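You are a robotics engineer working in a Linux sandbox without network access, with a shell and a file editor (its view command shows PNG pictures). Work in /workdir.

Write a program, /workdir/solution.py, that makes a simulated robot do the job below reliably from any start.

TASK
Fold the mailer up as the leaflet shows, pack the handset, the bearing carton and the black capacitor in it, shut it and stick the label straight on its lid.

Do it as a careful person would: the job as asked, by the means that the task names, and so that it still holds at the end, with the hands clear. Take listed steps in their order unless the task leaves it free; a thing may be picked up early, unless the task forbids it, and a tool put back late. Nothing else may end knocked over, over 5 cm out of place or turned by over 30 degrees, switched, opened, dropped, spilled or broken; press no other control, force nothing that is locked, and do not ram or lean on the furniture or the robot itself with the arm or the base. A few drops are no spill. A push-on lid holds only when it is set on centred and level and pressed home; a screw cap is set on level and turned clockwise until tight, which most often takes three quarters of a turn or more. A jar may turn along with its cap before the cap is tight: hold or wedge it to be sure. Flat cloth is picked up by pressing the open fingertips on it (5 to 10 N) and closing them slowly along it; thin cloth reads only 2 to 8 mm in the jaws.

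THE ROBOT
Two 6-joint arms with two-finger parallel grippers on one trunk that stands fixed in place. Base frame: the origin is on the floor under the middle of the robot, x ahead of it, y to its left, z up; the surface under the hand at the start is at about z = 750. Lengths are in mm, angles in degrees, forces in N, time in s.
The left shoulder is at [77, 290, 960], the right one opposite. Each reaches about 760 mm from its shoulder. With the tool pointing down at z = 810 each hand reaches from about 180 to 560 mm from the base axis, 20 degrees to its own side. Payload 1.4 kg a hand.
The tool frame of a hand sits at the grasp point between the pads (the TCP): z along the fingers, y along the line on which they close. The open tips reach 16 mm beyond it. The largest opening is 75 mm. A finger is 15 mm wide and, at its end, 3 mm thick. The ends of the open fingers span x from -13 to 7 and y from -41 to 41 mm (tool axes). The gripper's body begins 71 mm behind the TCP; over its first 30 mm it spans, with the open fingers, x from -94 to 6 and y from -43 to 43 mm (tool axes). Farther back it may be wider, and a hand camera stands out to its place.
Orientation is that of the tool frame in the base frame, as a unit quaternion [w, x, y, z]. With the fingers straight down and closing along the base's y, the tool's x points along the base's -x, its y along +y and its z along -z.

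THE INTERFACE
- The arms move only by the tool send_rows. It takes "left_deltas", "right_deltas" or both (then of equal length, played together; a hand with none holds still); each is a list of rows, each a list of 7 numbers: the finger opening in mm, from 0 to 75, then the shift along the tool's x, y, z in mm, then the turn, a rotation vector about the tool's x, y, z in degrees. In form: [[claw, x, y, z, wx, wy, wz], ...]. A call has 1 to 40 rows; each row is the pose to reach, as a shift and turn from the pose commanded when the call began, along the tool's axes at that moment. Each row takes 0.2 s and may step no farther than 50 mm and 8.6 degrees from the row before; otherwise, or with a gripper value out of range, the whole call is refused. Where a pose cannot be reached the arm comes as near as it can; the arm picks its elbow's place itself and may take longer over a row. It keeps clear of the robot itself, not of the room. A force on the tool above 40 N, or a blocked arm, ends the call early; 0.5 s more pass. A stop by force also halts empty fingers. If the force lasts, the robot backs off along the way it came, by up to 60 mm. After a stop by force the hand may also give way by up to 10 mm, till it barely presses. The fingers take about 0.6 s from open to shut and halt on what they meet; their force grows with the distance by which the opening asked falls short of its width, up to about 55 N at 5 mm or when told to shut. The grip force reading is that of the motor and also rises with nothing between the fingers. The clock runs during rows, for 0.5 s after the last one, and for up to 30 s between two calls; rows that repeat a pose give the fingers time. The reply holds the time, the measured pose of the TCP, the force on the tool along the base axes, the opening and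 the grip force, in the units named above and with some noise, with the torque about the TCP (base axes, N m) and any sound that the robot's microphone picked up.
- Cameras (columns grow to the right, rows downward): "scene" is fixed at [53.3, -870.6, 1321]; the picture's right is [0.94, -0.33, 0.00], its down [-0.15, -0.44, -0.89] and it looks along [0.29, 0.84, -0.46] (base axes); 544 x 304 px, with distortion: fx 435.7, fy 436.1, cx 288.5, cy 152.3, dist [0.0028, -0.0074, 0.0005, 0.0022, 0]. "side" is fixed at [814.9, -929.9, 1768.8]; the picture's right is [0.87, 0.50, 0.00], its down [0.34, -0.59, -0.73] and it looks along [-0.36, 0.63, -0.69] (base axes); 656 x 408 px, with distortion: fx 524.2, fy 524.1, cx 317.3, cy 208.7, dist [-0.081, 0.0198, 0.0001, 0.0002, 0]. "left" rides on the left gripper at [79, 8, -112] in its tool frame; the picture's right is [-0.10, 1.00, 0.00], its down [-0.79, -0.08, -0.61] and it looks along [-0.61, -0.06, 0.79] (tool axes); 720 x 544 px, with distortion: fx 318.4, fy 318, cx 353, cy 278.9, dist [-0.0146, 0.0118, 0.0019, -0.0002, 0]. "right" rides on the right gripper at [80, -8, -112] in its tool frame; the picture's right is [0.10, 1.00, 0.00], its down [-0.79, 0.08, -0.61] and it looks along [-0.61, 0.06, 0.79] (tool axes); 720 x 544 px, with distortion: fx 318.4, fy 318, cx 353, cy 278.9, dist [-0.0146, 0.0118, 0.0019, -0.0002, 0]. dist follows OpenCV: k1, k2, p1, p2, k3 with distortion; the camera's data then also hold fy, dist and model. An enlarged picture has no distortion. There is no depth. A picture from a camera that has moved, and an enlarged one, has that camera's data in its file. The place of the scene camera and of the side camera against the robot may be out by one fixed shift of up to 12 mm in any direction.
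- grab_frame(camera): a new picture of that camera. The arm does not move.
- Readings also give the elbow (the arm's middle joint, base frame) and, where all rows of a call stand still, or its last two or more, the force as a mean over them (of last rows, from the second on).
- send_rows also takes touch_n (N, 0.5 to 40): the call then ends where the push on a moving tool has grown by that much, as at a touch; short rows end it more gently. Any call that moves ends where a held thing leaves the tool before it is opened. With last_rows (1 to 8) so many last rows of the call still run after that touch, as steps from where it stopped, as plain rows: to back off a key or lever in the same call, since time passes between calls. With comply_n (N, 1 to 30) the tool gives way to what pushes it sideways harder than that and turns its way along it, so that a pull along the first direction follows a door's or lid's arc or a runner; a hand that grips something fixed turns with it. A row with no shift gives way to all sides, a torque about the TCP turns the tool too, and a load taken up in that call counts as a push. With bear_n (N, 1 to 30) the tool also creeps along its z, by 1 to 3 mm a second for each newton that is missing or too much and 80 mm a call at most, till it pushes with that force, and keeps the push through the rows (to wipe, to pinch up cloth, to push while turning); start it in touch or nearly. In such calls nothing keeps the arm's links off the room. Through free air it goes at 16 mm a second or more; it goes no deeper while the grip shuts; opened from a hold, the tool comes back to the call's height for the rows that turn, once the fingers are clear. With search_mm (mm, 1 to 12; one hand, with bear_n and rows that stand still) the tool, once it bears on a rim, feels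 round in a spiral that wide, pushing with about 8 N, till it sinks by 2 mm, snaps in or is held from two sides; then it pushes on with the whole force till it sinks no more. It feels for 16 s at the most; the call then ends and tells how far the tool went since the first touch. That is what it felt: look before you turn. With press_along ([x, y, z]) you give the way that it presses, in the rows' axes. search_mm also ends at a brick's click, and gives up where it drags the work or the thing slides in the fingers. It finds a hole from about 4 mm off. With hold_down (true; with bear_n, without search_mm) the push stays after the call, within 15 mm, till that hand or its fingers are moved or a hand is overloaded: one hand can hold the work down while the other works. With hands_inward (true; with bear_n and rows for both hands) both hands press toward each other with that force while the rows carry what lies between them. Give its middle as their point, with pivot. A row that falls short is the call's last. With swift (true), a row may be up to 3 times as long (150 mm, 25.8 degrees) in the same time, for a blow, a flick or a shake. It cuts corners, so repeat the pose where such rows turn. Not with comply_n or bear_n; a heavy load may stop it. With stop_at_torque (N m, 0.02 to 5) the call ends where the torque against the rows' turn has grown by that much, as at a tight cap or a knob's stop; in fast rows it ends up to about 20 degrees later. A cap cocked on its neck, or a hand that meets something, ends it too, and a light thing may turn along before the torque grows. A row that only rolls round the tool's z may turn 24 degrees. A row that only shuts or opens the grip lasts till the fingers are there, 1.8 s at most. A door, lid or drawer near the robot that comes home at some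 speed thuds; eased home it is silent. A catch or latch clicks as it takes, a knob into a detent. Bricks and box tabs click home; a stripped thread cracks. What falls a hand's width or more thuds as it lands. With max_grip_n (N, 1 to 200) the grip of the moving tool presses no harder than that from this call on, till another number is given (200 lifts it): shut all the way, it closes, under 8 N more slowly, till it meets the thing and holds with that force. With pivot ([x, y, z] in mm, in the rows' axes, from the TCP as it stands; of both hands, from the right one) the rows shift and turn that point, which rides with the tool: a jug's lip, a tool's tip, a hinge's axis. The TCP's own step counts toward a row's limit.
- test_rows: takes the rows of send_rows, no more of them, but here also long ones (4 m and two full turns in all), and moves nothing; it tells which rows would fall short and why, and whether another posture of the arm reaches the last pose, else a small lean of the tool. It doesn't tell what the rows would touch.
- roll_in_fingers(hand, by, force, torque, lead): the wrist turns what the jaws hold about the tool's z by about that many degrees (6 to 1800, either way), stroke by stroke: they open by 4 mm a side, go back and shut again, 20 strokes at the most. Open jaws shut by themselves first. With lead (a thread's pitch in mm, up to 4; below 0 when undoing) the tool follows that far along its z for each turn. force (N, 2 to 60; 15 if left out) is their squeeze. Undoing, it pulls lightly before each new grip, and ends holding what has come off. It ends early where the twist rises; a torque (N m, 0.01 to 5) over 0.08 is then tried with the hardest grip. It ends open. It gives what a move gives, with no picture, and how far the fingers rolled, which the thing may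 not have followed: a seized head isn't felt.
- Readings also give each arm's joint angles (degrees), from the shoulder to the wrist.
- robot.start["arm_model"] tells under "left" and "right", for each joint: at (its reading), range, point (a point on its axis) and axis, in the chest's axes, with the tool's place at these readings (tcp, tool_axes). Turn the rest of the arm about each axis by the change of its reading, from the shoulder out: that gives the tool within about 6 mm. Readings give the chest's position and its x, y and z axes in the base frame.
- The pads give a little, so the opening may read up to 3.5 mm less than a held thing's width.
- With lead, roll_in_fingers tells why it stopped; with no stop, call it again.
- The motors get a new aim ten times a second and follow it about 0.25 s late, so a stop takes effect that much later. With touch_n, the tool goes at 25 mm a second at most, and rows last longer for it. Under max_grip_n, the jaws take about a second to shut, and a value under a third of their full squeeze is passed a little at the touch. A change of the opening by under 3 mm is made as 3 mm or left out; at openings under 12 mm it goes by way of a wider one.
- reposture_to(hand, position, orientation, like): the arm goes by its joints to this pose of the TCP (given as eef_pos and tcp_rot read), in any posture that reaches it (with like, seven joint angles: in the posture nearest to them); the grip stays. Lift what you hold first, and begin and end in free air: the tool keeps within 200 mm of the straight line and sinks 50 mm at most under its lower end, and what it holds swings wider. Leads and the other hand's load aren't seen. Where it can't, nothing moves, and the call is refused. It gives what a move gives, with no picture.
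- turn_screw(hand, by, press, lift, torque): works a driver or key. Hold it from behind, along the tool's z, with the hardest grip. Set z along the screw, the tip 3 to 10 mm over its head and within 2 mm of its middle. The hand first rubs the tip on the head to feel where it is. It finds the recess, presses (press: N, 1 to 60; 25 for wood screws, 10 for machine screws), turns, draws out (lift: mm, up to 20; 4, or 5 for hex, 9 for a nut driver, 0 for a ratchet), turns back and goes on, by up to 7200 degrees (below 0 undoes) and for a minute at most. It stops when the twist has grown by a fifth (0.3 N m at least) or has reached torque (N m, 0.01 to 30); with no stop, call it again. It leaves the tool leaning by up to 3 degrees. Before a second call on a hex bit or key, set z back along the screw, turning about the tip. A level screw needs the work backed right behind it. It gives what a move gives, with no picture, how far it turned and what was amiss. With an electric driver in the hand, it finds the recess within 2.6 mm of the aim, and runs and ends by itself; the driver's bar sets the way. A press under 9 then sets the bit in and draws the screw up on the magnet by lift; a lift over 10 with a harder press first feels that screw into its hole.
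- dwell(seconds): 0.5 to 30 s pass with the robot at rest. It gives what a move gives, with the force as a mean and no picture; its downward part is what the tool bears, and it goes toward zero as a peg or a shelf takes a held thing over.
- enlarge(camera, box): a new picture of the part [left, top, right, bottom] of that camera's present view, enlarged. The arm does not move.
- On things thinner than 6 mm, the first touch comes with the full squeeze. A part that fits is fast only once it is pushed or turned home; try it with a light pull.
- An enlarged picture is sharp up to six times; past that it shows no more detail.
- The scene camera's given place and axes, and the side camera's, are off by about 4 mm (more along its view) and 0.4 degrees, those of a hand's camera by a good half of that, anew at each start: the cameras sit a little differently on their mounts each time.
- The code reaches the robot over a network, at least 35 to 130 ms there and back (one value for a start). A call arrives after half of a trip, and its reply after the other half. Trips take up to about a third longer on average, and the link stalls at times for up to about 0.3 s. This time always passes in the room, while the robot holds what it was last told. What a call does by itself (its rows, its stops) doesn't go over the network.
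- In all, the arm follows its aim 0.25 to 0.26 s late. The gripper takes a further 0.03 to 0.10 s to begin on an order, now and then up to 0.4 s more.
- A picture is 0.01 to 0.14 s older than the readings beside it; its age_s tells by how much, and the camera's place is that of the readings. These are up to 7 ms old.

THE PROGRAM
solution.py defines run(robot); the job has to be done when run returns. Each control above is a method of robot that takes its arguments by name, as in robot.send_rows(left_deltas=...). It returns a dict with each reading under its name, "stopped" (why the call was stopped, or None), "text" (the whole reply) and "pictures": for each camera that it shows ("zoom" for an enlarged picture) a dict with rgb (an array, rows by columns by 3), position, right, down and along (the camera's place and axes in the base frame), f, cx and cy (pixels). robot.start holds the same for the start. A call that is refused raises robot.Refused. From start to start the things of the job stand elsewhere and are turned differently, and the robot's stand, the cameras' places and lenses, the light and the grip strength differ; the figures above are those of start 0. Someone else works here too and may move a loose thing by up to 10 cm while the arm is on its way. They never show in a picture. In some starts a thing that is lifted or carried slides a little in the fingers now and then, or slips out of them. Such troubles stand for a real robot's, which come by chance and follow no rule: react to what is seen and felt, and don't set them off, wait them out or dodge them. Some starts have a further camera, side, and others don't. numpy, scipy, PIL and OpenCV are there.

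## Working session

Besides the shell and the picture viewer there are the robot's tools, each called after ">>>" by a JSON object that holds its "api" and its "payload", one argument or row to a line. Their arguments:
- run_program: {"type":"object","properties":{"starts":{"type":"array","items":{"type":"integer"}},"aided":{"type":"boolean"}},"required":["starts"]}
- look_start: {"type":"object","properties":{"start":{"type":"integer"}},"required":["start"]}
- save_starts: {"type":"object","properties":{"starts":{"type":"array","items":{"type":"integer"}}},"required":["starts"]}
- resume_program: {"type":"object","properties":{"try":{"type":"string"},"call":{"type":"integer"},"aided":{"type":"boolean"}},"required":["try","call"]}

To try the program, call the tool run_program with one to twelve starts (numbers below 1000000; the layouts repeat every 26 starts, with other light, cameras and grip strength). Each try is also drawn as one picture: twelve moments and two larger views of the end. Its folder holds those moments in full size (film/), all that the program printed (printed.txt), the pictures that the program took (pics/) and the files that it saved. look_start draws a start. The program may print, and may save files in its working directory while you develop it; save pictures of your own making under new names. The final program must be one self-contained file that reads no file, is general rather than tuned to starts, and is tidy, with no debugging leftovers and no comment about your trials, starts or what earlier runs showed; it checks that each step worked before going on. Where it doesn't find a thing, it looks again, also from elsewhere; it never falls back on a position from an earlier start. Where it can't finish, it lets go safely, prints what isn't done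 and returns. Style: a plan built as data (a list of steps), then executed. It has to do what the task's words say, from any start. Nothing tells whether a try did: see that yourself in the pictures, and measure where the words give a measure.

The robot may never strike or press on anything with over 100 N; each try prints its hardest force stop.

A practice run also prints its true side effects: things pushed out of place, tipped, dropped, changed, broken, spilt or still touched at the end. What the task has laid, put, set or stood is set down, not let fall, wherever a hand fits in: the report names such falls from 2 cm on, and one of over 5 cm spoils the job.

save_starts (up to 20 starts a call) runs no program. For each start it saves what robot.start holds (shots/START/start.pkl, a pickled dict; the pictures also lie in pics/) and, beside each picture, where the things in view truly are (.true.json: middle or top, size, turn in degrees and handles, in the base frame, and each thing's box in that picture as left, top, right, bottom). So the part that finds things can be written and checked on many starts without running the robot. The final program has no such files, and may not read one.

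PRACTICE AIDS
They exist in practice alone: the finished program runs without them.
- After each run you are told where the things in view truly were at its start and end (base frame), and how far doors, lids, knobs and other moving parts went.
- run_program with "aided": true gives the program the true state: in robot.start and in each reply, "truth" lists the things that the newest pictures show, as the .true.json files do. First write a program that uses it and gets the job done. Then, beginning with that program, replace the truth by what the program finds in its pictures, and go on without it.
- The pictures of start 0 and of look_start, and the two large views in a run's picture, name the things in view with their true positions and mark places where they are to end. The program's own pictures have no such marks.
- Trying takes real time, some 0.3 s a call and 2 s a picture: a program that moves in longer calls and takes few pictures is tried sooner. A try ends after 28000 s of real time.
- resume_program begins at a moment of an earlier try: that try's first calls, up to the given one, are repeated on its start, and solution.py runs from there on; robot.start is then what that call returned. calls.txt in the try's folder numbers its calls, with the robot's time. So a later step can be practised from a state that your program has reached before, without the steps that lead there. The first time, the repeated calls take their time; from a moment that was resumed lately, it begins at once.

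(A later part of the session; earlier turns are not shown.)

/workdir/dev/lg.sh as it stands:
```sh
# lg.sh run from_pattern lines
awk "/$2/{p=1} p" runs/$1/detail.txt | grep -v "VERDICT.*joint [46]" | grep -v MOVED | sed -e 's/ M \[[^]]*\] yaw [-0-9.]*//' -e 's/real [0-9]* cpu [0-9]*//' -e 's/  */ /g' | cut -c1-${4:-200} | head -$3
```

```bash
cd /workdir; cp -r sol sol_bak_082; ls runs | tail -13; bash dev/lg.sh 082_start12 "== 33 " 22 260; echo; grep -n -B12 -A6 "finds no way" runs/082_start33/detail.txt | cut -c1-240 | head -40
```

```text
081_start9
082_start10
082_start11
082_start12
082_start19
082_start21
082_start22
082_start28
082_start29
082_start32
082_start33
082_start49
082_start50
== 33 put_in bearing carton (call 800)
 [821 t712 gripped] (true [424.9 -48.3 763. ] 0 tilt 0) front 90/90 back 87/? lid 10/? LFE 86/90 LBE 89/90 LO 91/90 LT 90/88 LI 84/92 RFE 89/? RBE 88/? RO 91/? RT 90/88 RI 88/?
 [821 ] l tip(m) [-170.8 225.7 6.3] miss [-0.3 0.2 -0.2] F [-0.5 1. 0.2] w 43.8
FAILED Trouble('the left hand finds no way to [407. -62. 869.]') ['put_in:2407', 'transfer:2322', 'approach:1172', 'travel:1152', 'route:1038']
 [833 ] l tip(m) [-167.3 224.3 6.7] miss [-3.8 1.6 -3.6] F [-0.5 -0.2 2.6] w 43.8
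 [833 ] r tip(m) [ -97.3 -351.3 187.3] miss [-1.3 0.4 0.6] F [ 0.8 -0.7 -0.1] w 30.1
 [837 t722 fail] (true [424.9 -48.3 763. ] 0 tilt 0) front 90/90 back 87/? lid 10/? LFE 86/90 LBE 89/90 LO 91/90 LT 90/88 LI 84/92 RFE 89/? RBE 88/? RO 91/? RT 90/88 RI 88/?
Trying to pack the bearing carton: the left hand finds no way to [407. -62. 869.]
 [859 t732 recovered] (true [424.9 -48.3 763. ] 0 tilt 0) front 90/? back 87/? lid 10/? LFE 86/90 LBE 89/? LO 91/90 LT 90/88 LI 84/92 RFE 89/? RBE 88/? RO 91/90 RT 90/88 RI 88/92
== 32 park right (call 859)
== 33 put_in bearing carton (call 861)
 [882 t750 gripped] (true [424.9 -48.3 763. ] 0 tilt 0) front 90/90 back 87/? lid 10/? LFE 86/90 LBE 89/90 LO 91/90 LT 90/88 LI 84/92 RFE 89/? RBE 88/? RO 91/? RT 90/88 RI 88/?
 [882 ] l tip(m) [-170.4 224.8 6.1] miss [ 1.4 -0.3 -0.1] F [-0.8 0.2 0. ] w 44.2
FAILED Trouble('the left hand finds no way to [407. -62. 869.]') ['put_in:2407', 'transfer:2322', 'approach:1172', 'travel:1152', 'route:1038']
 [894 ] l tip(m) [-166.3 224.2 6.1] miss [-2.7 0.2 -3. ] F [0. 0.6 3.8] w 43.8
 [894 ] r tip(m) [ -97.3 -350.9 187.1] miss [-1.1 -0.3 0.9] F [ 0.8 -0.2 0.1] w 30.1
 [898 t759 fail] (true [424.9 -48.3 763. ] 0 tilt 0) front 90/90 back 87/? lid 10/? LFE 86/90 LBE 89/90 LO 91/90 LT 90/88 LI 84/92 RFE 89/? RBE 88/? RO 91/? RT 90/88 RI 88/?
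Trying to pack the bearing carton: the left hand finds no way to [407. -62. 869.]
 [920 t769 recovered] (true [424.9 -48.3 763. ] 0 tilt 0) front 90/? back 87/? lid 10/? LFE 86/90 LBE 89/? LO 91/90 LT 90/88 LI 84/92 RFE 89/? RBE 88/? RO 91/90 RT 90/88 RI 88/92
== 32 park right (call 920)
== 33 put_in bearing carton (call 922)
 [943 t787 gripped] (true [424.9 -48.3 763. ] 0 tilt 0) front 90/90 back 87/? lid 10/? LFE 86/90 LBE 89/90 LO 91/90 LT 90/88 LI 84/92 RFE 89/? RBE 88/? RO 91/? RT 90/88 RI 88/?

172-   seen [ 6.3 50.4  0.8]
173-   [859 t806 real 19 cpu 0] M [428.3 -29.3 762.9] yaw 0.3 (true [427.8 -28.6 763. ] 0 tilt 0) front 90/90 back 90/89 lid 5/6 LFE 89/90 LBE 90/90 LO 91/90 LT 90/88 LI 85/92 RFE 88/? RBE 89/? RO 91/? RT 90/? RI 92/?
174-== 38 park right (call 859)
175-== 39 put_in handset (call 861)
176-   [882 t826 gripped] M [428.3 -29.3 762.9] yaw 0.3 (true [427.8 -28.6 763. ] 0 tilt 0) front 90/? back 90/89 lid 5/? LFE 89/90 LBE 90/90 LO 91/90 LT 90/88 LI 85/92 RFE 88/? RBE 89/? RO 91/? RT 90/88 RI 92/? RW 0/3
177-   [882 ] l tip(m) [ 58.3 320.3   5.6] miss [0.6 0.5 1.4] F [-2.5 -0.2  0.6] w 35.6
178-   MOVED 884 handset [498. 275. 771.] -> [498. 276. 798.] yaw -180.0 tilt 0
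179-   MOVED 886 handset [498. 276. 798.] -> [443. -26. 858.] yaw -89.0 tilt 2
180-   MOVED 893 handset [444. -27. 858.] -> [444. -27. 797.] yaw -89.0 tilt 3
181-   MOVED 899 handset [443. -26. 794.] -> [444. -27. 774.] yaw -89.0 tilt 2
182-   [900 t841 set down] M [428.3 -29.3 762.9] yaw 0.3 (true [427.8 -28.6 763. ] 0 tilt 0) front 90/90 back 90/89 lid 5/?
183-   [900 ] l tip(m) [-9.6  4.5 10.2] miss [-0.2  0.6 -3.7] F [ 0.7 -1.   1.1] w 35.6
184:FAILED Trouble('the left hand finds no way to [369. -48. 881.]') ['put_in:2408', 'look_into_box:2393', 'travel:1152', 'route:1038']
185-   [904 ] l tip(m) [-10.6   6.8  90.5] miss [ 0.7 -1.5  4. ] F [-0.5 -0.2 -1.4] w 41.6
186-   [904 ] r tip(m) [-103.2 -371.6  188.6] miss [ 2.8  2.  -0.5] F [ 0.6 -0.3 -0.1] w 30.4
187-   [908 t845 fail] M [428.3 -29.3 762.9] yaw 0.3 (true [427.8 -28.6 763. ] 0 tilt 0) front 90/90 back 90/89 lid 5/6
188:Trying to pack the handset: the left hand finds no way to [369. -48. 881.]
189-   [928 t859 recovered] M [427.6 -28.9 762.9] yaw 0.3 (true [427.8 -28.6 763. ] 0 tilt 0) front 90/? back 90/? lid 5/6 RW 0/3
190-== 41 look_at_box  (call 928)
191-   [936 t863 real 8 cpu 1] M [427.6 -29.2 762.9] yaw 0.4 (true [427.8 -28.6 763. ] 0 tilt 0) front 89/? back 89/? lid 5/6 RW 2/3
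192-== 42 hold_lid left left wing (call 936)
193-   [953 t878 real 36 cpu 1] M [427.7 -29.7 764.2] yaw 0.5 (true [426.8 -28.6 764. ] 0 tilt 1) front 89/? back 89/89 lid 7/7 RW 2/3
194-== 43 fold_flap right tuck (call 953)
```

```bash
cd /workdir && cat sol/20_arm.py
```

```text
# ---------------------------------------------------------------------------- the arms' build

HANDS = ('left', 'right')
SIGN = {'left': 1, 'right': -1}
OTHER = {'left': 'right', 'right': 'left'}
JOINT_RANGE = np.array([[-148, 173], [-88, 118], [22, 167], [-88, 88], [2, 178], [-118, 118]], float)
STIFFNESS = np.array([80, 80, 80, 30, 15, 10.0])           # N m per radian
FRICTION = np.array([0.2, 0.75, 0.52, 0.34, 0.34, 0.32])   # degrees by which a joint trails
SAG = np.array([0, 0.04, 0.12, 0.4, 0.3, 0.2])             # degrees per N m that no reading shows
MASSES = ((1.47, (0, 0, 132)), (0.98, (125, 0, 55)), (0.47, (0, 0, -40)), (0.4, (0, 0, -20)), (0.7, (-40, 0, -100)))
TIP = np.array([-1.0, 0.0, 14.0])
WRIST = np.array([-44, 0, -166.3])
FINGER = ((0, 12.6, 3), (40, 43, 8), (53, 53, 13), (71, 99, 21), (87, 99, 25))   # height, width, thickness


def link_frames(hand, q):
    """Frames of the turret, upper arm, forearm, wrist link, roll motor and tool."""
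    s = SIGN[hand]
    turret = pose((60, 300 * s, 960), rz(-s * q[0]))
    upper = turret @ pose((20, 0, 0), ry(q[1]))
    fore = upper @ pose((0, 0, 264), ry(q[2] - 90))
    wrist = fore @ pose((245, 0, 60), ry(q[3] - 90))
    motor = wrist @ pose((0, 0, -74), rx(s * (q[4] - 90)))
    tool = motor @ pose(rotation=rz(s * q[5])) @ pose((-44, 0, -166.3), DOWN)
    return turret, upper, fore, wrist, motor, tool


def forward(hand, q):
    return link_frames(hand, q)[-1]


def inverse(hand, T):
    """Joint angles for a tool pose; the elbow is stretched where the pose is too far away."""
    s = SIGN[hand]
    w = apply(T, WRIST) - (60, 300 * s, 960)
    yaw = np.degrees(np.arctan2(w[1], w[0]))
    M = rz(-yaw) @ T[:3, :3] @ DOWN
    pitch = np.arctan2(M[0, 2], M[2, 2])
    side = np.degrees(np.arcsin(min(1, max(-1, -M[1, 2]))))
    roll = np.degrees(np.arctan2(M[1, 0], M[1, 1]))
    r = np.hypot(w[0], w[1]) - 20 + 74 * np.sin(pitch)
    z = w[2] + 74 * np.cos(pitch)
    fore = np.hypot(245, 60)
    c = min(1, max(-1, (r * r + z * z - 264 ** 2 - fore ** 2) / (2 * 264 * fore)))
    bend = np.arccos(c)
    q2 = np.degrees(np.arctan2(r, z) - np.arctan2(fore * np.sin(bend), 264 + fore * c))
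    q3 = np.degrees(bend + np.arctan2(60, 245))
    return np.array([-s * yaw, q2, q3, 180 + np.degrees(pitch) - q2 - q3, 90 + s * side, s * roll])


def within_range(q):
    return q.clip(JOINT_RANGE[:, 0] + 0.5, JOINT_RANGE[:, 1] - 0.5)


def read_pose(reading, hand):
    w, x, y, z = reading[hand + '_tcp_rot']
    return pose(reading[hand + '_eef_pos'], Rotation.from_quat([x, y, z, w]).as_matrix())


def at(point, rotation, tip=TIP):
    """The tool pose that has the fingertips at a point."""
    return pose(np.asarray(point, float) - rotation @ tip, rotation)


def joint_margin(q):
    return min((q - JOINT_RANGE[:, 0]).min(), (JOINT_RANGE[:, 1] - q).min())


def joint_axes(hand, frames):
    """Direction of, and a point on, each joint's axis."""
    turret, upper, fore, wrist, motor, _ = frames
    s = SIGN[hand]
    axes = [-s * UP, upper[:3, 1], fore[:3, 1], wrist[:3, 1], s * motor[:3, 0], s * motor[:3, 2]]
    return np.array(axes), np.array([F[:3, 3] for F in (turret, upper, fore, wrist, motor, motor)])


def joint_torques(hand, q, force):
    """What each joint must give, in N m, for the fingertips to push with a force."""
    frames = link_frames(hand, q)
    axes, origins = joint_axes(hand, frames)
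    return (np.cross(apply(frames[-1], TIP) - origins, force) * axes).sum(1) / 1000


def sag(hand, q):
    """How far the arm's own weight bends each joint."""
    frames = link_frames(hand, q)
    axes, origins = joint_axes(hand, frames)
    mass = np.array([0] + [m for m, _ in MASSES])
    centres = np.array([(0, 0, 0)] + [apply(F, c) for F, (_, c) in zip(frames[1:], MASSES)])
    arms = np.triu(np.ones((6, 6))) * mass
    levers = arms @ centres - arms.sum(1)[:, None] * origins
    return SAG * 9.81e-3 * (levers[:, 0] * axes[:, 1] - levers[:, 1] * axes[:, 0])


class Shape:
    """A union of convex parts."""

    def __init__(self, parts):
        hulls = [np.unique(ConvexHull(part).equations.round(4), axis=0) for part in parts]
        self.parts = parts
        self.planes = np.vstack(hulls).astype(np.float32)
        self.starts = np.cumsum([0] + [len(hull) for hull in hulls[:-1]])
        self.vertices = np.vstack(parts)
        self.bounds = self.vertices.min(0) - 30, self.vertices.max(0) + 30
        self.cloud = np.unique(np.vstack([
            spaced(part[i], part[j], 14) for part in parts for face in ConvexHull(part).simplices
            for i, j in zip(face, np.roll(face, 1))]) // 9 * 9 + 4.5, axis=0)

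    def distances(self, points):
        beyond = self.planes[:, :3] @ points.T.astype(np.float32) + self.planes[:, 3:]
        return np.maximum.reduceat(beyond, self.starts).min(0)

    def clearance(self, T, points, grant=lambda local: 0):
        """How far the shape, at a pose, is from the nearest point, up to 30 mm."""
        local = apply(inv(T), points)
        local = local[((local > self.bounds[0]) & (local < self.bounds[1])).all(1)]
        return (self.distances(local) + grant(local)).min(initial=30)


@lru_cache(maxsize=None)
def hand_shape(opening, load):
    """The gripper with its camera and the corners of what it carries, in the tool frame."""
    parts = [np.array(load)] if load else []
    for s in (1, -1):
        cuts = [corners((5 - width, 5), (s * opening / 2, s * (opening / 2 + thick)), (16 - height,))
                for height, width, thick in FINGER]
        parts += [np.vstack(pair) for pair in zip(cuts, cuts[1:])]
        parts.append(corners((35 * s - 44, 49 * s - 44), (s * opening / 2, s * (opening / 2 - 44)), (-60, -71)))
    ring = [rz(a) @ (33, 0, 0) for a in range(0, 360, 45)]
    parts.append(corners((-94, 6), (-46, 46), (-71, -101)))
    parts.append(np.array([p + (-44, 0, z) for p in ring for z in (-101, -196)]))
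    parts.append(corners((-15, 70), (-10, 10), (-104, -120)))
    parts.append(corners((62, 99), (-22, 22), (-93, -131)))
    return Shape(parts)


def link_spheres(frames):
    """Centres of spheres of 40 mm radius that cover the wrist with its motor, and the forearm."""
    fore, wrist, motor = (F[:3, 3] for F in frames[2:5])
    return np.vstack([apply(frames[3], [(74, 0, -74), (42, 0, -74)]), np.linspace(motor, wrist, 3), np.linspace(wrist, fore, 7)[1:]])


def link_clearance(spheres, points):
    near = points[((points > spheres.min(0) - 70) & (points < spheres.max(0) + 70)).all(1)]
    return np.linalg.norm(near[:, None] - spheres, axis=2).min(initial=70) - 40


def arm_cloud(frames, shape):
    shell = corners((-23, 23), (-23, 23), (-23, 23))
    return np.vstack([apply(frames[-1], shape.cloud)] + [shell + centre for centre in link_spheres(frames)])


class Arm:
    """One arm: how its readings err, what it was told and where it is."""

    def __init__(self, hand):
        self.hand = hand
        self.errors = np.zeros(17)      # joint zeros, foot shift, foot tilt, camera shift, camera turn
        self.mount = np.eye(4)
        self.joints = np.zeros(6)
        self.command = np.eye(4)
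        self.adrift = False             # the robot fell short of a row and took another pose for the command
        self.goal = np.zeros(6)
        self.lead = np.zeros(6)
        self.heading = np.zeros(6)
        self.opening = 75.0
        self.width = 75.0
        self.force = np.zeros(3)
        self.load = ()

    def foot(self):
        tilt = rx(self.errors[9]) @ ry(self.errors[10])
        return pose(self.errors[6:9]) @ about((60, 300 * SIGN[self.hand], 900), tilt)

    def frames(self, q):
        """True link frames at these readings."""
        foot = self.foot()
        return [foot @ F for F in link_frames(self.hand, q + self.errors[:6] + sag(self.hand, q))]

    def tool(self, q=None):
        return self.frames(self.joints if q is None else q)[-1]

    def target(self):
        return self.tool(self.goal)

    def tip(self):
        return apply(self.tool(), TIP)

    def camera(self, q=None):
        return self.tool(q) @ pose(self.errors[11:14]) @ self.mount @ pose(rotation=turn(self.errors[14:17]))

    def readings_for(self, T):
        """The joint readings at which the tool truly has this pose."""
        q = inverse(self.hand, inv(self.foot()) @ T) - self.errors[:6]
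        return q - sag(self.hand, q)

    def lead_for(self, T, force):
        """How far the joints must be sent beyond a pose for the fingertips to push with a force."""
        return np.degrees(joint_torques(self.hand, self.readings_for(T), force) / STIFFNESS)

    def row_to(self, T, opening):
        step = inv(self.command) @ T
        return [float(v) for v in (opening, *step[:3, 3], *turn_vector(step[:3, :3]))]

    def shape(self, opening=None):
        return hand_shape(int(np.ceil((self.opening if opening is None else opening) / 5) * 5), self.load)

    def carries(self, points):
        self.load = tuple(map(tuple, apply(inv(self.target()), points)))

    def cloud(self, q=None, opening=None):
        return arm_cloud(self.frames(self.joints if q is None else q), self.shape(opening))

    def sent_cloud(self):
        """Points on the arm where it is commanded to be: that is what the robot keeps the other arm clear of."""
        return arm_cloud(link_frames(self.hand, self.goal + self.lead), self.shape())
```

```bash
cd /workdir; ls; wc -l sol/*.py; cat sol/50_cell.py
```

```text
build.py
dev
exp
mk.py
pics
runs
shots
sol
sol_bak_082
sol_bak_ctx10
sol_bak_ctx11
sol_bak_ctx12
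sol_bak_ctx13
sol_bak_ctx14
sol_bak_ctx15
sol_bak_ctx16
sol_bak_ctx7
sol_bak_ctx9
solution.py
src
start0
   155 sol/10_geometry.py
   216 sol/20_arm.py
   120 sol/30_mailer.py
   352 sol/40_vision.py
   379 sol/50_cell.py
   157 sol/60_survey.py
   276 sol/70_skills.py
   575 sol/80_fold.py
   185 sol/82_pack.py
   155 sol/84_shut.py
   133 sol/86_label.py
   119 sol/90_plan.py
  2822 total
# ---------------------------------------------------------------------------- moving and looking

SHELF = block_cloud((120, 172), (-430, 430), (812, 858), 16)
MAST = np.array([30.0, 0.0])
SIGHT = unit((-0.35, 0, 0.94))      # the hand camera's clear line of sight, in the tool frame
FLAT_ON_BOARD = (8, 8, 0.3, 0.2, 0.2, 3)
HELD_DOWN = (4, 4, 0.5, 0.5, 0.5, 2.5)
HELD_UP = 18                        # fingertips that fall so far short have met something unforeseen


class Cell:
    """The robot, and what it knows of the things before it."""

    def __init__(self, robot):
        self.robot = robot
        self.arms = {hand: Arm(hand) for hand in HANDS}
        self.mailer = None
        self.items = {}
        self.label = None
        self.label_grip = None          # how the right hand holds the label, while it does
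        self.labelled = False
        self.edge = None
        self.end = 400.0                # the board reaches at least this far to the left
        self.unseen = block_cloud((200, 700), (-600, 500), (LABEL_Z, LABEL_Z), 25)
        self.fixed = {name: picture for name, picture in robot.start['pictures'].items() if name not in HANDS}
        self.corrections = {}
        self.clicks = 0
        self.note(robot.start)
        for hand, arm in self.arms.items():
            arm.command, arm.goal = read_pose(robot.start, hand), arm.joints
            arm.mount = inv(arm.command) @ camera_pose(robot.start['pictures'][hand])

    def note(self, reply):
        self.clicks += str(reply.get('heard')).count('click')
        for hand, arm in self.arms.items():
            if hand + '_eef_pos' in reply:
                arm.joints = inverse(hand, read_pose(reply, hand))
                arm.width = reply[hand + '_gripper_width']
                arm.force = np.array(reply[hand + '_ft_force'])
        return reply

    # -- room

    def obstacles(self, hand, mailer=None, without=()):
        """Points on everything that this hand must keep clear of."""
        clouds = [(mailer or self.mailer).cloud(without), self.unseen]
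        if 'other hand' not in without:
            clouds.append(self.arms[OTHER[hand]].cloud())
        for name, T in self.items.items():
            if name not in without:
                length, width, height = ITEMS[name][0]
                clouds.append(apply(T, block_cloud((-length / 2, length / 2), (-width / 2, width / 2), (0, height), 9)))
        if self.label is not None:
            clouds.append(apply(self.label, block_cloud(*FEEDER, 12)))
            if 'label' not in without:
                clouds.append(apply(self.label, block_cloud((-50, 50), (-50, 50), (0, 0), 10)))
        return np.vstack(clouds)

    def room(self, hand, q, points, opening=None, touching=False):
        """How far a hand is from the points, the board, the walls and the robot's stand, up to 30 mm.

        A hand that is to touch something is granted the more, the nearer to its fingertips.
        """
        arm = self.arms[hand]
        frames, shape = arm.frames(q), arm.shape(opening)
        reach = (arm.opening if opening is None else opening) / 2

        def grant(local):
            away = np.linalg.norm(np.c_[local[:, 0] - TIP[0], abs(local[:, 1]) - reach, local[:, 2] - TIP[2]], axis=1)
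            return (14 - 0.3 * away).clip(0, None) if touching else 0

        vertices = apply(frames[-1], shape.vertices)
        spheres = link_spheres(frames)
        heights = vertices[:, 2] - BOARD_Z
        rooms = [shape.clearance(frames[-1], points, grant), link_clearance(spheres, points),
                 (heights + grant(shape.vertices) * (heights > -0.5) - 14 * touching * (heights <= -0.5)).min(),
                 self.end + WALL_GAP - max(vertices[:, 1].max(), spheres[:, 1].max() + 40)]
        if vertices[:, 0].min() < 215:
            rooms += [shape.clearance(frames[-1], SHELF), shape.clearance(forward(hand, q), SHELF),
                      np.linalg.norm(vertices[:, :2] - MAST, axis=1).min() - 70,
                      np.linalg.norm(spheres[:, :2] - MAST, axis=1).min() - 110]
        if self.edge is not None:
            rooms.append((self.edge + BOARD_DEPTH + 0.4 * (vertices[:, 2] - BOARD_Z) - vertices[:, 0]).min())
        return min(rooms)

    def cost(self, hand, T, points, opening, force, other):
        """What speaks against a working pose: little room, little reach, and a command near the other arm's."""
        arm = self.arms[hand]
        q = arm.readings_for(T)
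        margin = joint_margin(q)
        room = self.room(hand, q, points, opening, touching=True) if margin > 3 else -np.inf
        if room < -3:
            return np.inf
        sent = link_frames(hand, q + arm.lead_for(T, force) if force.any() else q)
        between = min(arm.shape(opening).clearance(sent[-1], other), link_clearance(link_spheres(sent), other))
        lacks = np.clip([16 - room, 5 - room, 14 - margin, 26 - between], 0, None)
        return lacks ** 2 @ (1 / 6, 3, 1 / 10, 1 / 16) + SIGN[hand] * T[1, 2]

    def refusal(self, hand, poses, forces):
        """The number of the first of these poses that the robot would not go to, or None."""
        arm = self.arms[hand]
        try:
            way = np.array([arm.goal, *self.route(hand, arm.readings_for(poses[0]), self.arms[OTHER[hand]].cloud(), tries=80)])
        except Trouble:
            return 0
        path = [*np.array([np.interp(np.linspace(0, len(way) - 1, 21), range(len(way)), joint) for joint in way.T]).T[1:],
                *(arm.readings_for(T) + arm.lead_for(T, force) for T, force in zip(poses, forces))]
        rows = np.array([arm.row_to(forward(hand, within_range(q)), 0) for q in path])
        for before, vector in zip(rows[:, 4:], rows[1:, 4:]):
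            if before @ vector < -90 ** 2:
                vector -= 360 * unit(vector)
        short = re.search(r'row (\d+): the arm would meet', self.robot.test_rows(**{hand + '_deltas': rows.tolist()})['text'])
        return short and max(0, int(short[1]) - 21)

    def choose(self, hand, options, place, scenes, opening=0, change=None, penalties=0.0, forces=None, steady=2):
        """The tool poses, one for each scene of obstacles, that leave most room and reach.

        place(option, k) gives an option's pose in scene k, or None. The same option serves throughout,
        unless change gives the costs of going from one to another after the steady first ones. With the
        forces that the fingertips will push with, the robot is asked whether it can do so beside the other arm.
        """
        costs = np.array(np.broadcast_to(penalties, (len(scenes), len(options))), float)
        other = NOTHING if forces is None else self.arms[OTHER[hand]].sent_cloud()
        pushes = np.broadcast_to(ZERO if forces is None else forces, (len(scenes), 3))
        poses = {}
        for _ in range(25):
            total, choices = np.zeros(len(options)), []
            for k, (points, jaws) in enumerate(zip(scenes, np.broadcast_to(opening, len(scenes)))):
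                if change is None or k < steady:
                    choices.append(range(len(options)))
                else:
                    ways = total[:, None] + change
                    choices.append(ways.argmin(0))
                    total = ways.min(0)
                for i in np.flatnonzero(np.isfinite(total + costs[k])):
                    if (k, i) not in poses:
                        T = poses[k, i] = place(options[i], k)
                        costs[k, i] += np.inf if T is None else self.cost(hand, T, points, jaws, pushes[k], other)
                total += costs[k]
            if not np.isfinite(total.min()):
                break
            picks = [total.argmin()]
            for choice in choices[:0:-1]:
                picks.insert(0, choice[picks[0]])
            chosen = [poses[pick] for pick in enumerate(picks)]
            refused = None if forces is None else self.refusal(hand, chosen, pushes)
            if refused is None:
                return chosen
            for (k, i), T in poses.items():
                if k == refused and T is not None and np.linalg.norm(apply(T, WRIST) - apply(chosen[k], WRIST)) < 30:
                    costs[k, i] = np.inf
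        raise Trouble(f'the {hand} hand has no room for its work')

    def route(self, hand, goal, points, wanted=12, tries=500):
        """A path of joint readings from where the arm was sent last to a goal, round the obstacles."""
        arm = self.arms[hand]
        start = arm.goal
        room = lambda q: self.room(hand, q, points)
        ends = [(apply(arm.tool(q), TIP), min(wanted, room(q) - 1)) for q in (start, goal)]

        def free(a, b):
            count = int(max(abs(b - a) * (1, 1, 0.8, 0.6, 0.4, 0.25)) / 1.2) + 1
            for k in sorted(range(1, count + 1), key=lambda k: -(k & -k)):
                q = a + (b - a) * k / count
                tip = apply(arm.tool(q), TIP)
                if room(q) < min([wanted] + [least + 0.1 * np.linalg.norm(tip - end) for end, least in ends]):
                    return False
            return True

        if free(start, goal):
            return [goal]
        random = np.random.default_rng(0)
        trees = [[[start]], [[goal]]]
        for attempt in range(tries):
            grown, facing = trees[attempt % 2], trees[1 - attempt % 2]
            branch = grown[random.integers(len(grown)) if attempt > 20 else 0]
            T = arm.tool(branch[-1])
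            outward = unit(UP - T[:3, 2] + (0, 0.4 * SIGN[hand], 0))
            shift = outward * random.uniform(20, 110) + random.normal(0, 15 + attempt / 8, 3)
            q = arm.readings_for(pose(shift) @ T @ pose(rotation=turn(random.normal(0, 4 + attempt / 20, 3))))
            if joint_margin(q) > 3 and free(branch[-1], q):
                grown.append(branch + [q])
                for far in sorted(facing, key=lambda path: len(path) * 20 + abs(path[-1] - q).sum())[:3]:
                    if free(q, far[-1]):
                        path = grown[-1] + far[::-1]
                        return (path[::-1] if attempt % 2 else path)[1:]
        raise Trouble(f'the {hand} hand finds no way to {np.round(arm.tool(goal)[:3, 3])}')

    # -- motion

    def commands_for(self, hand, path, speed):
        """The poses to command along a path of (joint readings, lead), and the time at each."""
        arm = self.arms[hand]
        poses = [arm.command]
        for point in path:
            length, angle = gap(forward(hand, arm.goal), forward(hand, point[0]))
            for q, lead in np.linspace((arm.goal, arm.lead), point, int(max(length / 12, angle / 3)) + 2)[1:]:
                arm.heading = np.where(abs(q - arm.goal) > 0.05, np.sign(q - arm.goal), arm.heading)
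                arm.goal, arm.lead = q, lead
                poses.append(forward(hand, within_range(q + lead + 0.7 * FRICTION * arm.heading)))
        gaps = np.array([gap(a, b) for a, b in zip(poses, poses[1:])])
        return poses, np.r_[0, np.cumsum(np.maximum(gaps[:, 0] / speed, gaps[:, 1] / min(speed / 2, 40)) + 1e-6)]

    def drive(self, paths, speed=60, wait=0, opening=None, **options):
        """Send hands together along paths of joint readings, at a speed in mm/s; the jaws go evenly to an opening."""
        before = {hand: (arm.lead, arm.opening) for hand, arm in self.arms.items()}
        commands = {hand: self.commands_for(hand, path, speed) for hand, path in paths.items()}
        strides = np.ones(int(np.ceil(max(clock[-1] for _, clock in commands.values()) / 0.2)) + (speed > 80))
        strides[[0, -1]] = 0.5 if speed > 80 else 1
        progress = np.r_[np.cumsum(strides) / strides.sum(), np.ones(round(wait / 0.2))]
        rows, jaws, count = {}, {}, len(progress)
        for hand, (poses, clock) in commands.items():
            places = np.interp(progress * clock[-1], clock, np.arange(len(poses)))
            rows[hand] = [blend(poses[k], poses[k + 1], p - k) for p in places for k in [min(int(p), len(poses) - 2)]]
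            arm = self.arms[hand]
            jaws[hand] = np.interp(progress, (0, 1), (arm.opening, arm.opening if opening is None else opening))
            arm.opening = jaws[hand][-1]
        first = 0
        while first < count:
            last = min([count, first + 40] + [k for hand, poses in rows.items() for k in range(first, count)
                                              if gap(self.arms[hand].command, poses[k])[1] > 165])
            deltas = {hand + '_deltas': list(map(self.arms[hand].row_to, poses[first:last], jaws[hand][first:last]))
                      for hand, poses in rows.items()}
            verdict = self.robot.test_rows(**deltas)['text']
            if 'every row' not in verdict:
                for hand in rows:
                    arm = self.arms[hand]
                    arm.lead, arm.opening = before[hand]
                    arm.goal = inverse(hand, arm.command) - arm.lead
                raise OutOfReach(verdict[:300])
            reply = self.note(self.robot.send_rows(**deltas, **options))
            for hand, poses in rows.items():
                self.arms[hand].command = poses[last - 1]
                self.arms[hand].adrift |= f'{hand} hand out of reach' in reply['text']
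            first = last
            if reply['stopped']:
                for hand, arm in self.arms.items():
                    arm.command, arm.goal, arm.lead = read_pose(reply, hand), arm.joints, np.zeros(6)
                raise (Slip if 'held thing' in reply['stopped'] else Trouble)(reply['stopped'])
        return reply

    def path_through(self, hand, poses, forces=None):
        """Straight lines through true poses; the command leads by what makes the fingertips push with the forces."""
        arm = self.arms[hand]
        path, last, lead = [], arm.target(), arm.lead
        for k, T in enumerate(poses):
            before = lead
            if forces is not None:
                lead = arm.lead_for(T, np.broadcast_to(forces, (len(poses), 3))[k])
            length, angle = gap(last, T)
            shares = np.linspace(0, 1, int(max(length / 15, angle / 5)) + 2)[1:]
            path += [(arm.readings_for(blend(last, T, share)), before + share * (lead - before)) for share in shares]
            last = T
        return path

    def glide(self, hand, poses, forces=None, speed=60, wait=0, **options):
        """Go in straight lines; where the robot will not lead the hand as far as the forces ask, push less."""
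        for share in (1, 0.8, 0.6) if np.any(forces) else ():
            with suppress(OutOfReach):
                return self.drive({hand: self.path_through(hand, poses, share * np.array(forces))}, speed, wait, **options)
        return self.drive({hand: self.path_through(hand, poses, None if forces is None else 0.4 * np.array(forces))}, speed, wait, **options)

    def wait(self, seconds):
        self.note(self.robot.dwell(seconds=seconds))

    def miss(self, hand):
        """From where the fingertips are to where they were sent."""
        arm = self.arms[hand]
        return apply(arm.target(), TIP) - arm.tip()

    def settle(self, hand, within=1.0, tries=2):
        """Command beyond the goal by what the soft joints fall short."""
        arm = self.arms[hand]
        for _ in range(tries):
            miss = np.linalg.norm(self.miss(hand))
            if miss < within:
                break
            if miss > HELD_UP:
                raise Trouble(f'the {hand} hand is held up by something')
            self.drive({hand: [(arm.goal, arm.lead + arm.goal - arm.joints)]})

    def push_force(self, hand, direction):
        """The force along a direction that it takes to make up what the fingertips fall short."""
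        torques = joint_torques(hand, self.arms[hand].goal, direction)
        return self.miss(hand) @ direction / (1000 * (torques ** 2 / STIFFNESS).sum())

    def grip(self, hand, opening, force=200, wait=0.6):
        arm = self.arms[hand]
        arm.opening = opening
        self.drive({hand: [(arm.goal, arm.lead)]}, wait=wait, max_grip_n=force)
        return arm.width

    def travel(self, hand, T, opening=None, speed=200, without=()):
        """Go through free air to a pose; the fingers take their opening on the way."""
        arm = self.arms[hand]
        final = arm.opening if opening is None else opening
        widest = max(arm.opening, final)
        for wanted in (12, 28):
            try:
                arm.opening = widest
                path = self.route(hand, arm.readings_for(T), self.obstacles(hand, without=without), wanted)
                arm.opening = final
                self.drive({hand: [(q, np.zeros(6)) for q in path]}, speed)
                break
            except OutOfReach:
                if wanted > 12:
                    raise
        if arm.adrift:
            arm.command, arm.adrift = forward(hand, arm.joints + FRICTION * arm.heading), False
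            self.drive({hand: [(arm.goal, arm.lead)]})

    def touches(self, hand):
        tip = apply(self.arms[hand].target(), TIP)
        return np.linalg.norm(self.mailer.cloud() - tip, axis=1).min() < 14

    def pinches(self, hand):
        return self.arms[hand].opening == 0 and self.arms[hand].width > 0.6

    def approach(self, hand, T, opening=None, **options):
        """Go up to the mailer and, unless the other hand holds it, make sure that it is still there."""
        self.travel(hand, T, opening, **options)
        if not self.touches(OTHER[hand]):
            believed = self.mailer
            self.look([hand], floor_doubt=(10, 10, 0.3, 0.2, 0.2, 4))
            if np.greater(gap(believed.floor, self.mailer.floor), (9, 5)).any():
                raise Trouble('the mailer has moved')
            self.mailer = believed

    # -- sight

    def view(self, camera, focus=None):
        """A new picture with the arms left out of it; a fixed camera is enlarged on some points, or on the mailer."""
        if camera in HANDS:
            picture = self.note(self.robot.grab_frame(camera=camera))['pictures'][camera]
            strain = abs(self.arms[camera].lead).max()      # a hand that presses is bent more than its readings tell
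            view = View(picture, self.arms[camera].camera(), (1 + 0.4 * strain, 0.2 + 0.1 * strain))
        else:
            whole = View(self.fixed[camera])
            pixels = whole.project(self.mailer.cloud() if focus is None else focus)
            half = whole.size * min(0.5, ((np.ptp(pixels, axis=0) / 2 + 22) / whole.size).max())
            middle = ((pixels.min(0) + pixels.max(0)) / 2).clip(half, whole.size - half)
            box = [float(v) for v in (*(middle - half), *(middle + half))]
            picture = self.note(self.robot.enlarge(camera=camera, box=box))['pictures']['zoom']
            view = View(picture, self.corrections.get(camera, np.eye(4)) @ camera_pose(picture), (1.0, 0.08))
        for hand, arm in self.arms.items():
            frames = arm.frames(arm.joints)
            view.hide([apply(frames[-1], part) for part in arm.shape(arm.width).parts])
            if hand != camera:
                joints = [F[:3, 3] for F in frames[:5]] + [link_spheres(frames)[0]]
                ball = corners((-36, 36), (-36, 36), (-36, 36))
                view.hide([np.vstack([ball + a, ball + b]) for a, b in zip(joints[1:], joints[2:])])
        return view

    def vantage(self, hand, target, distance=260, heading=None, lean=20, mailer=None, beside=NOTHING):
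        """The nearest pose from which a hand's camera looks at a target, leaning about so."""
        arm = self.arms[hand]
        points = np.vstack([self.obstacles(hand, mailer), beside])
        wish = aim(-40 * SIGN[hand] if heading is None else heading, lean, 0)[:, 2]
        options = []
        for h, l, s in product(range(-180, 180, 30), (0, 15, 30, 45, 60), range(-180, 180, 30)):
            R = aim(h, l, s)
            off = np.degrees(np.arccos(min(1, R @ SIGHT @ wish)))
            if off < 35 and (l or not h):
                for far in (distance, distance + 50):
                    q = arm.readings_for(at(target - far * R @ SIGHT, R, arm.mount[:3, 3]))
                    options.append((2 * off + 0.4 * (far - distance) + 0.5 * abs(q - arm.goal).max(), q))
        for _, q in sorted(options, key=lambda option: option[0]):
            if joint_margin(q) > 4 and self.room(hand, q, points) > 22:
                return arm.tool(q)
        raise Trouble(f'the {hand} hand cannot look at {np.round(target)}')

    def look(self, cameras, angle_doubt=None, floor_doubt=FLAT_ON_BOARD):
        """Measure the mailer anew; angle_doubt names the creases that may have moved."""
        views = [self.view(camera) for camera in (*cameras, *self.corrections)]
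        believed = self.mailer.level() if floor_doubt[2] <= 1 else self.mailer
        mailer, share = track_mailer(views, believed, floor_doubt, angle_doubt or {})
        if share < 0.4:
            raise Trouble('the mailer is not where it should be')
        self.mailer = mailer
```

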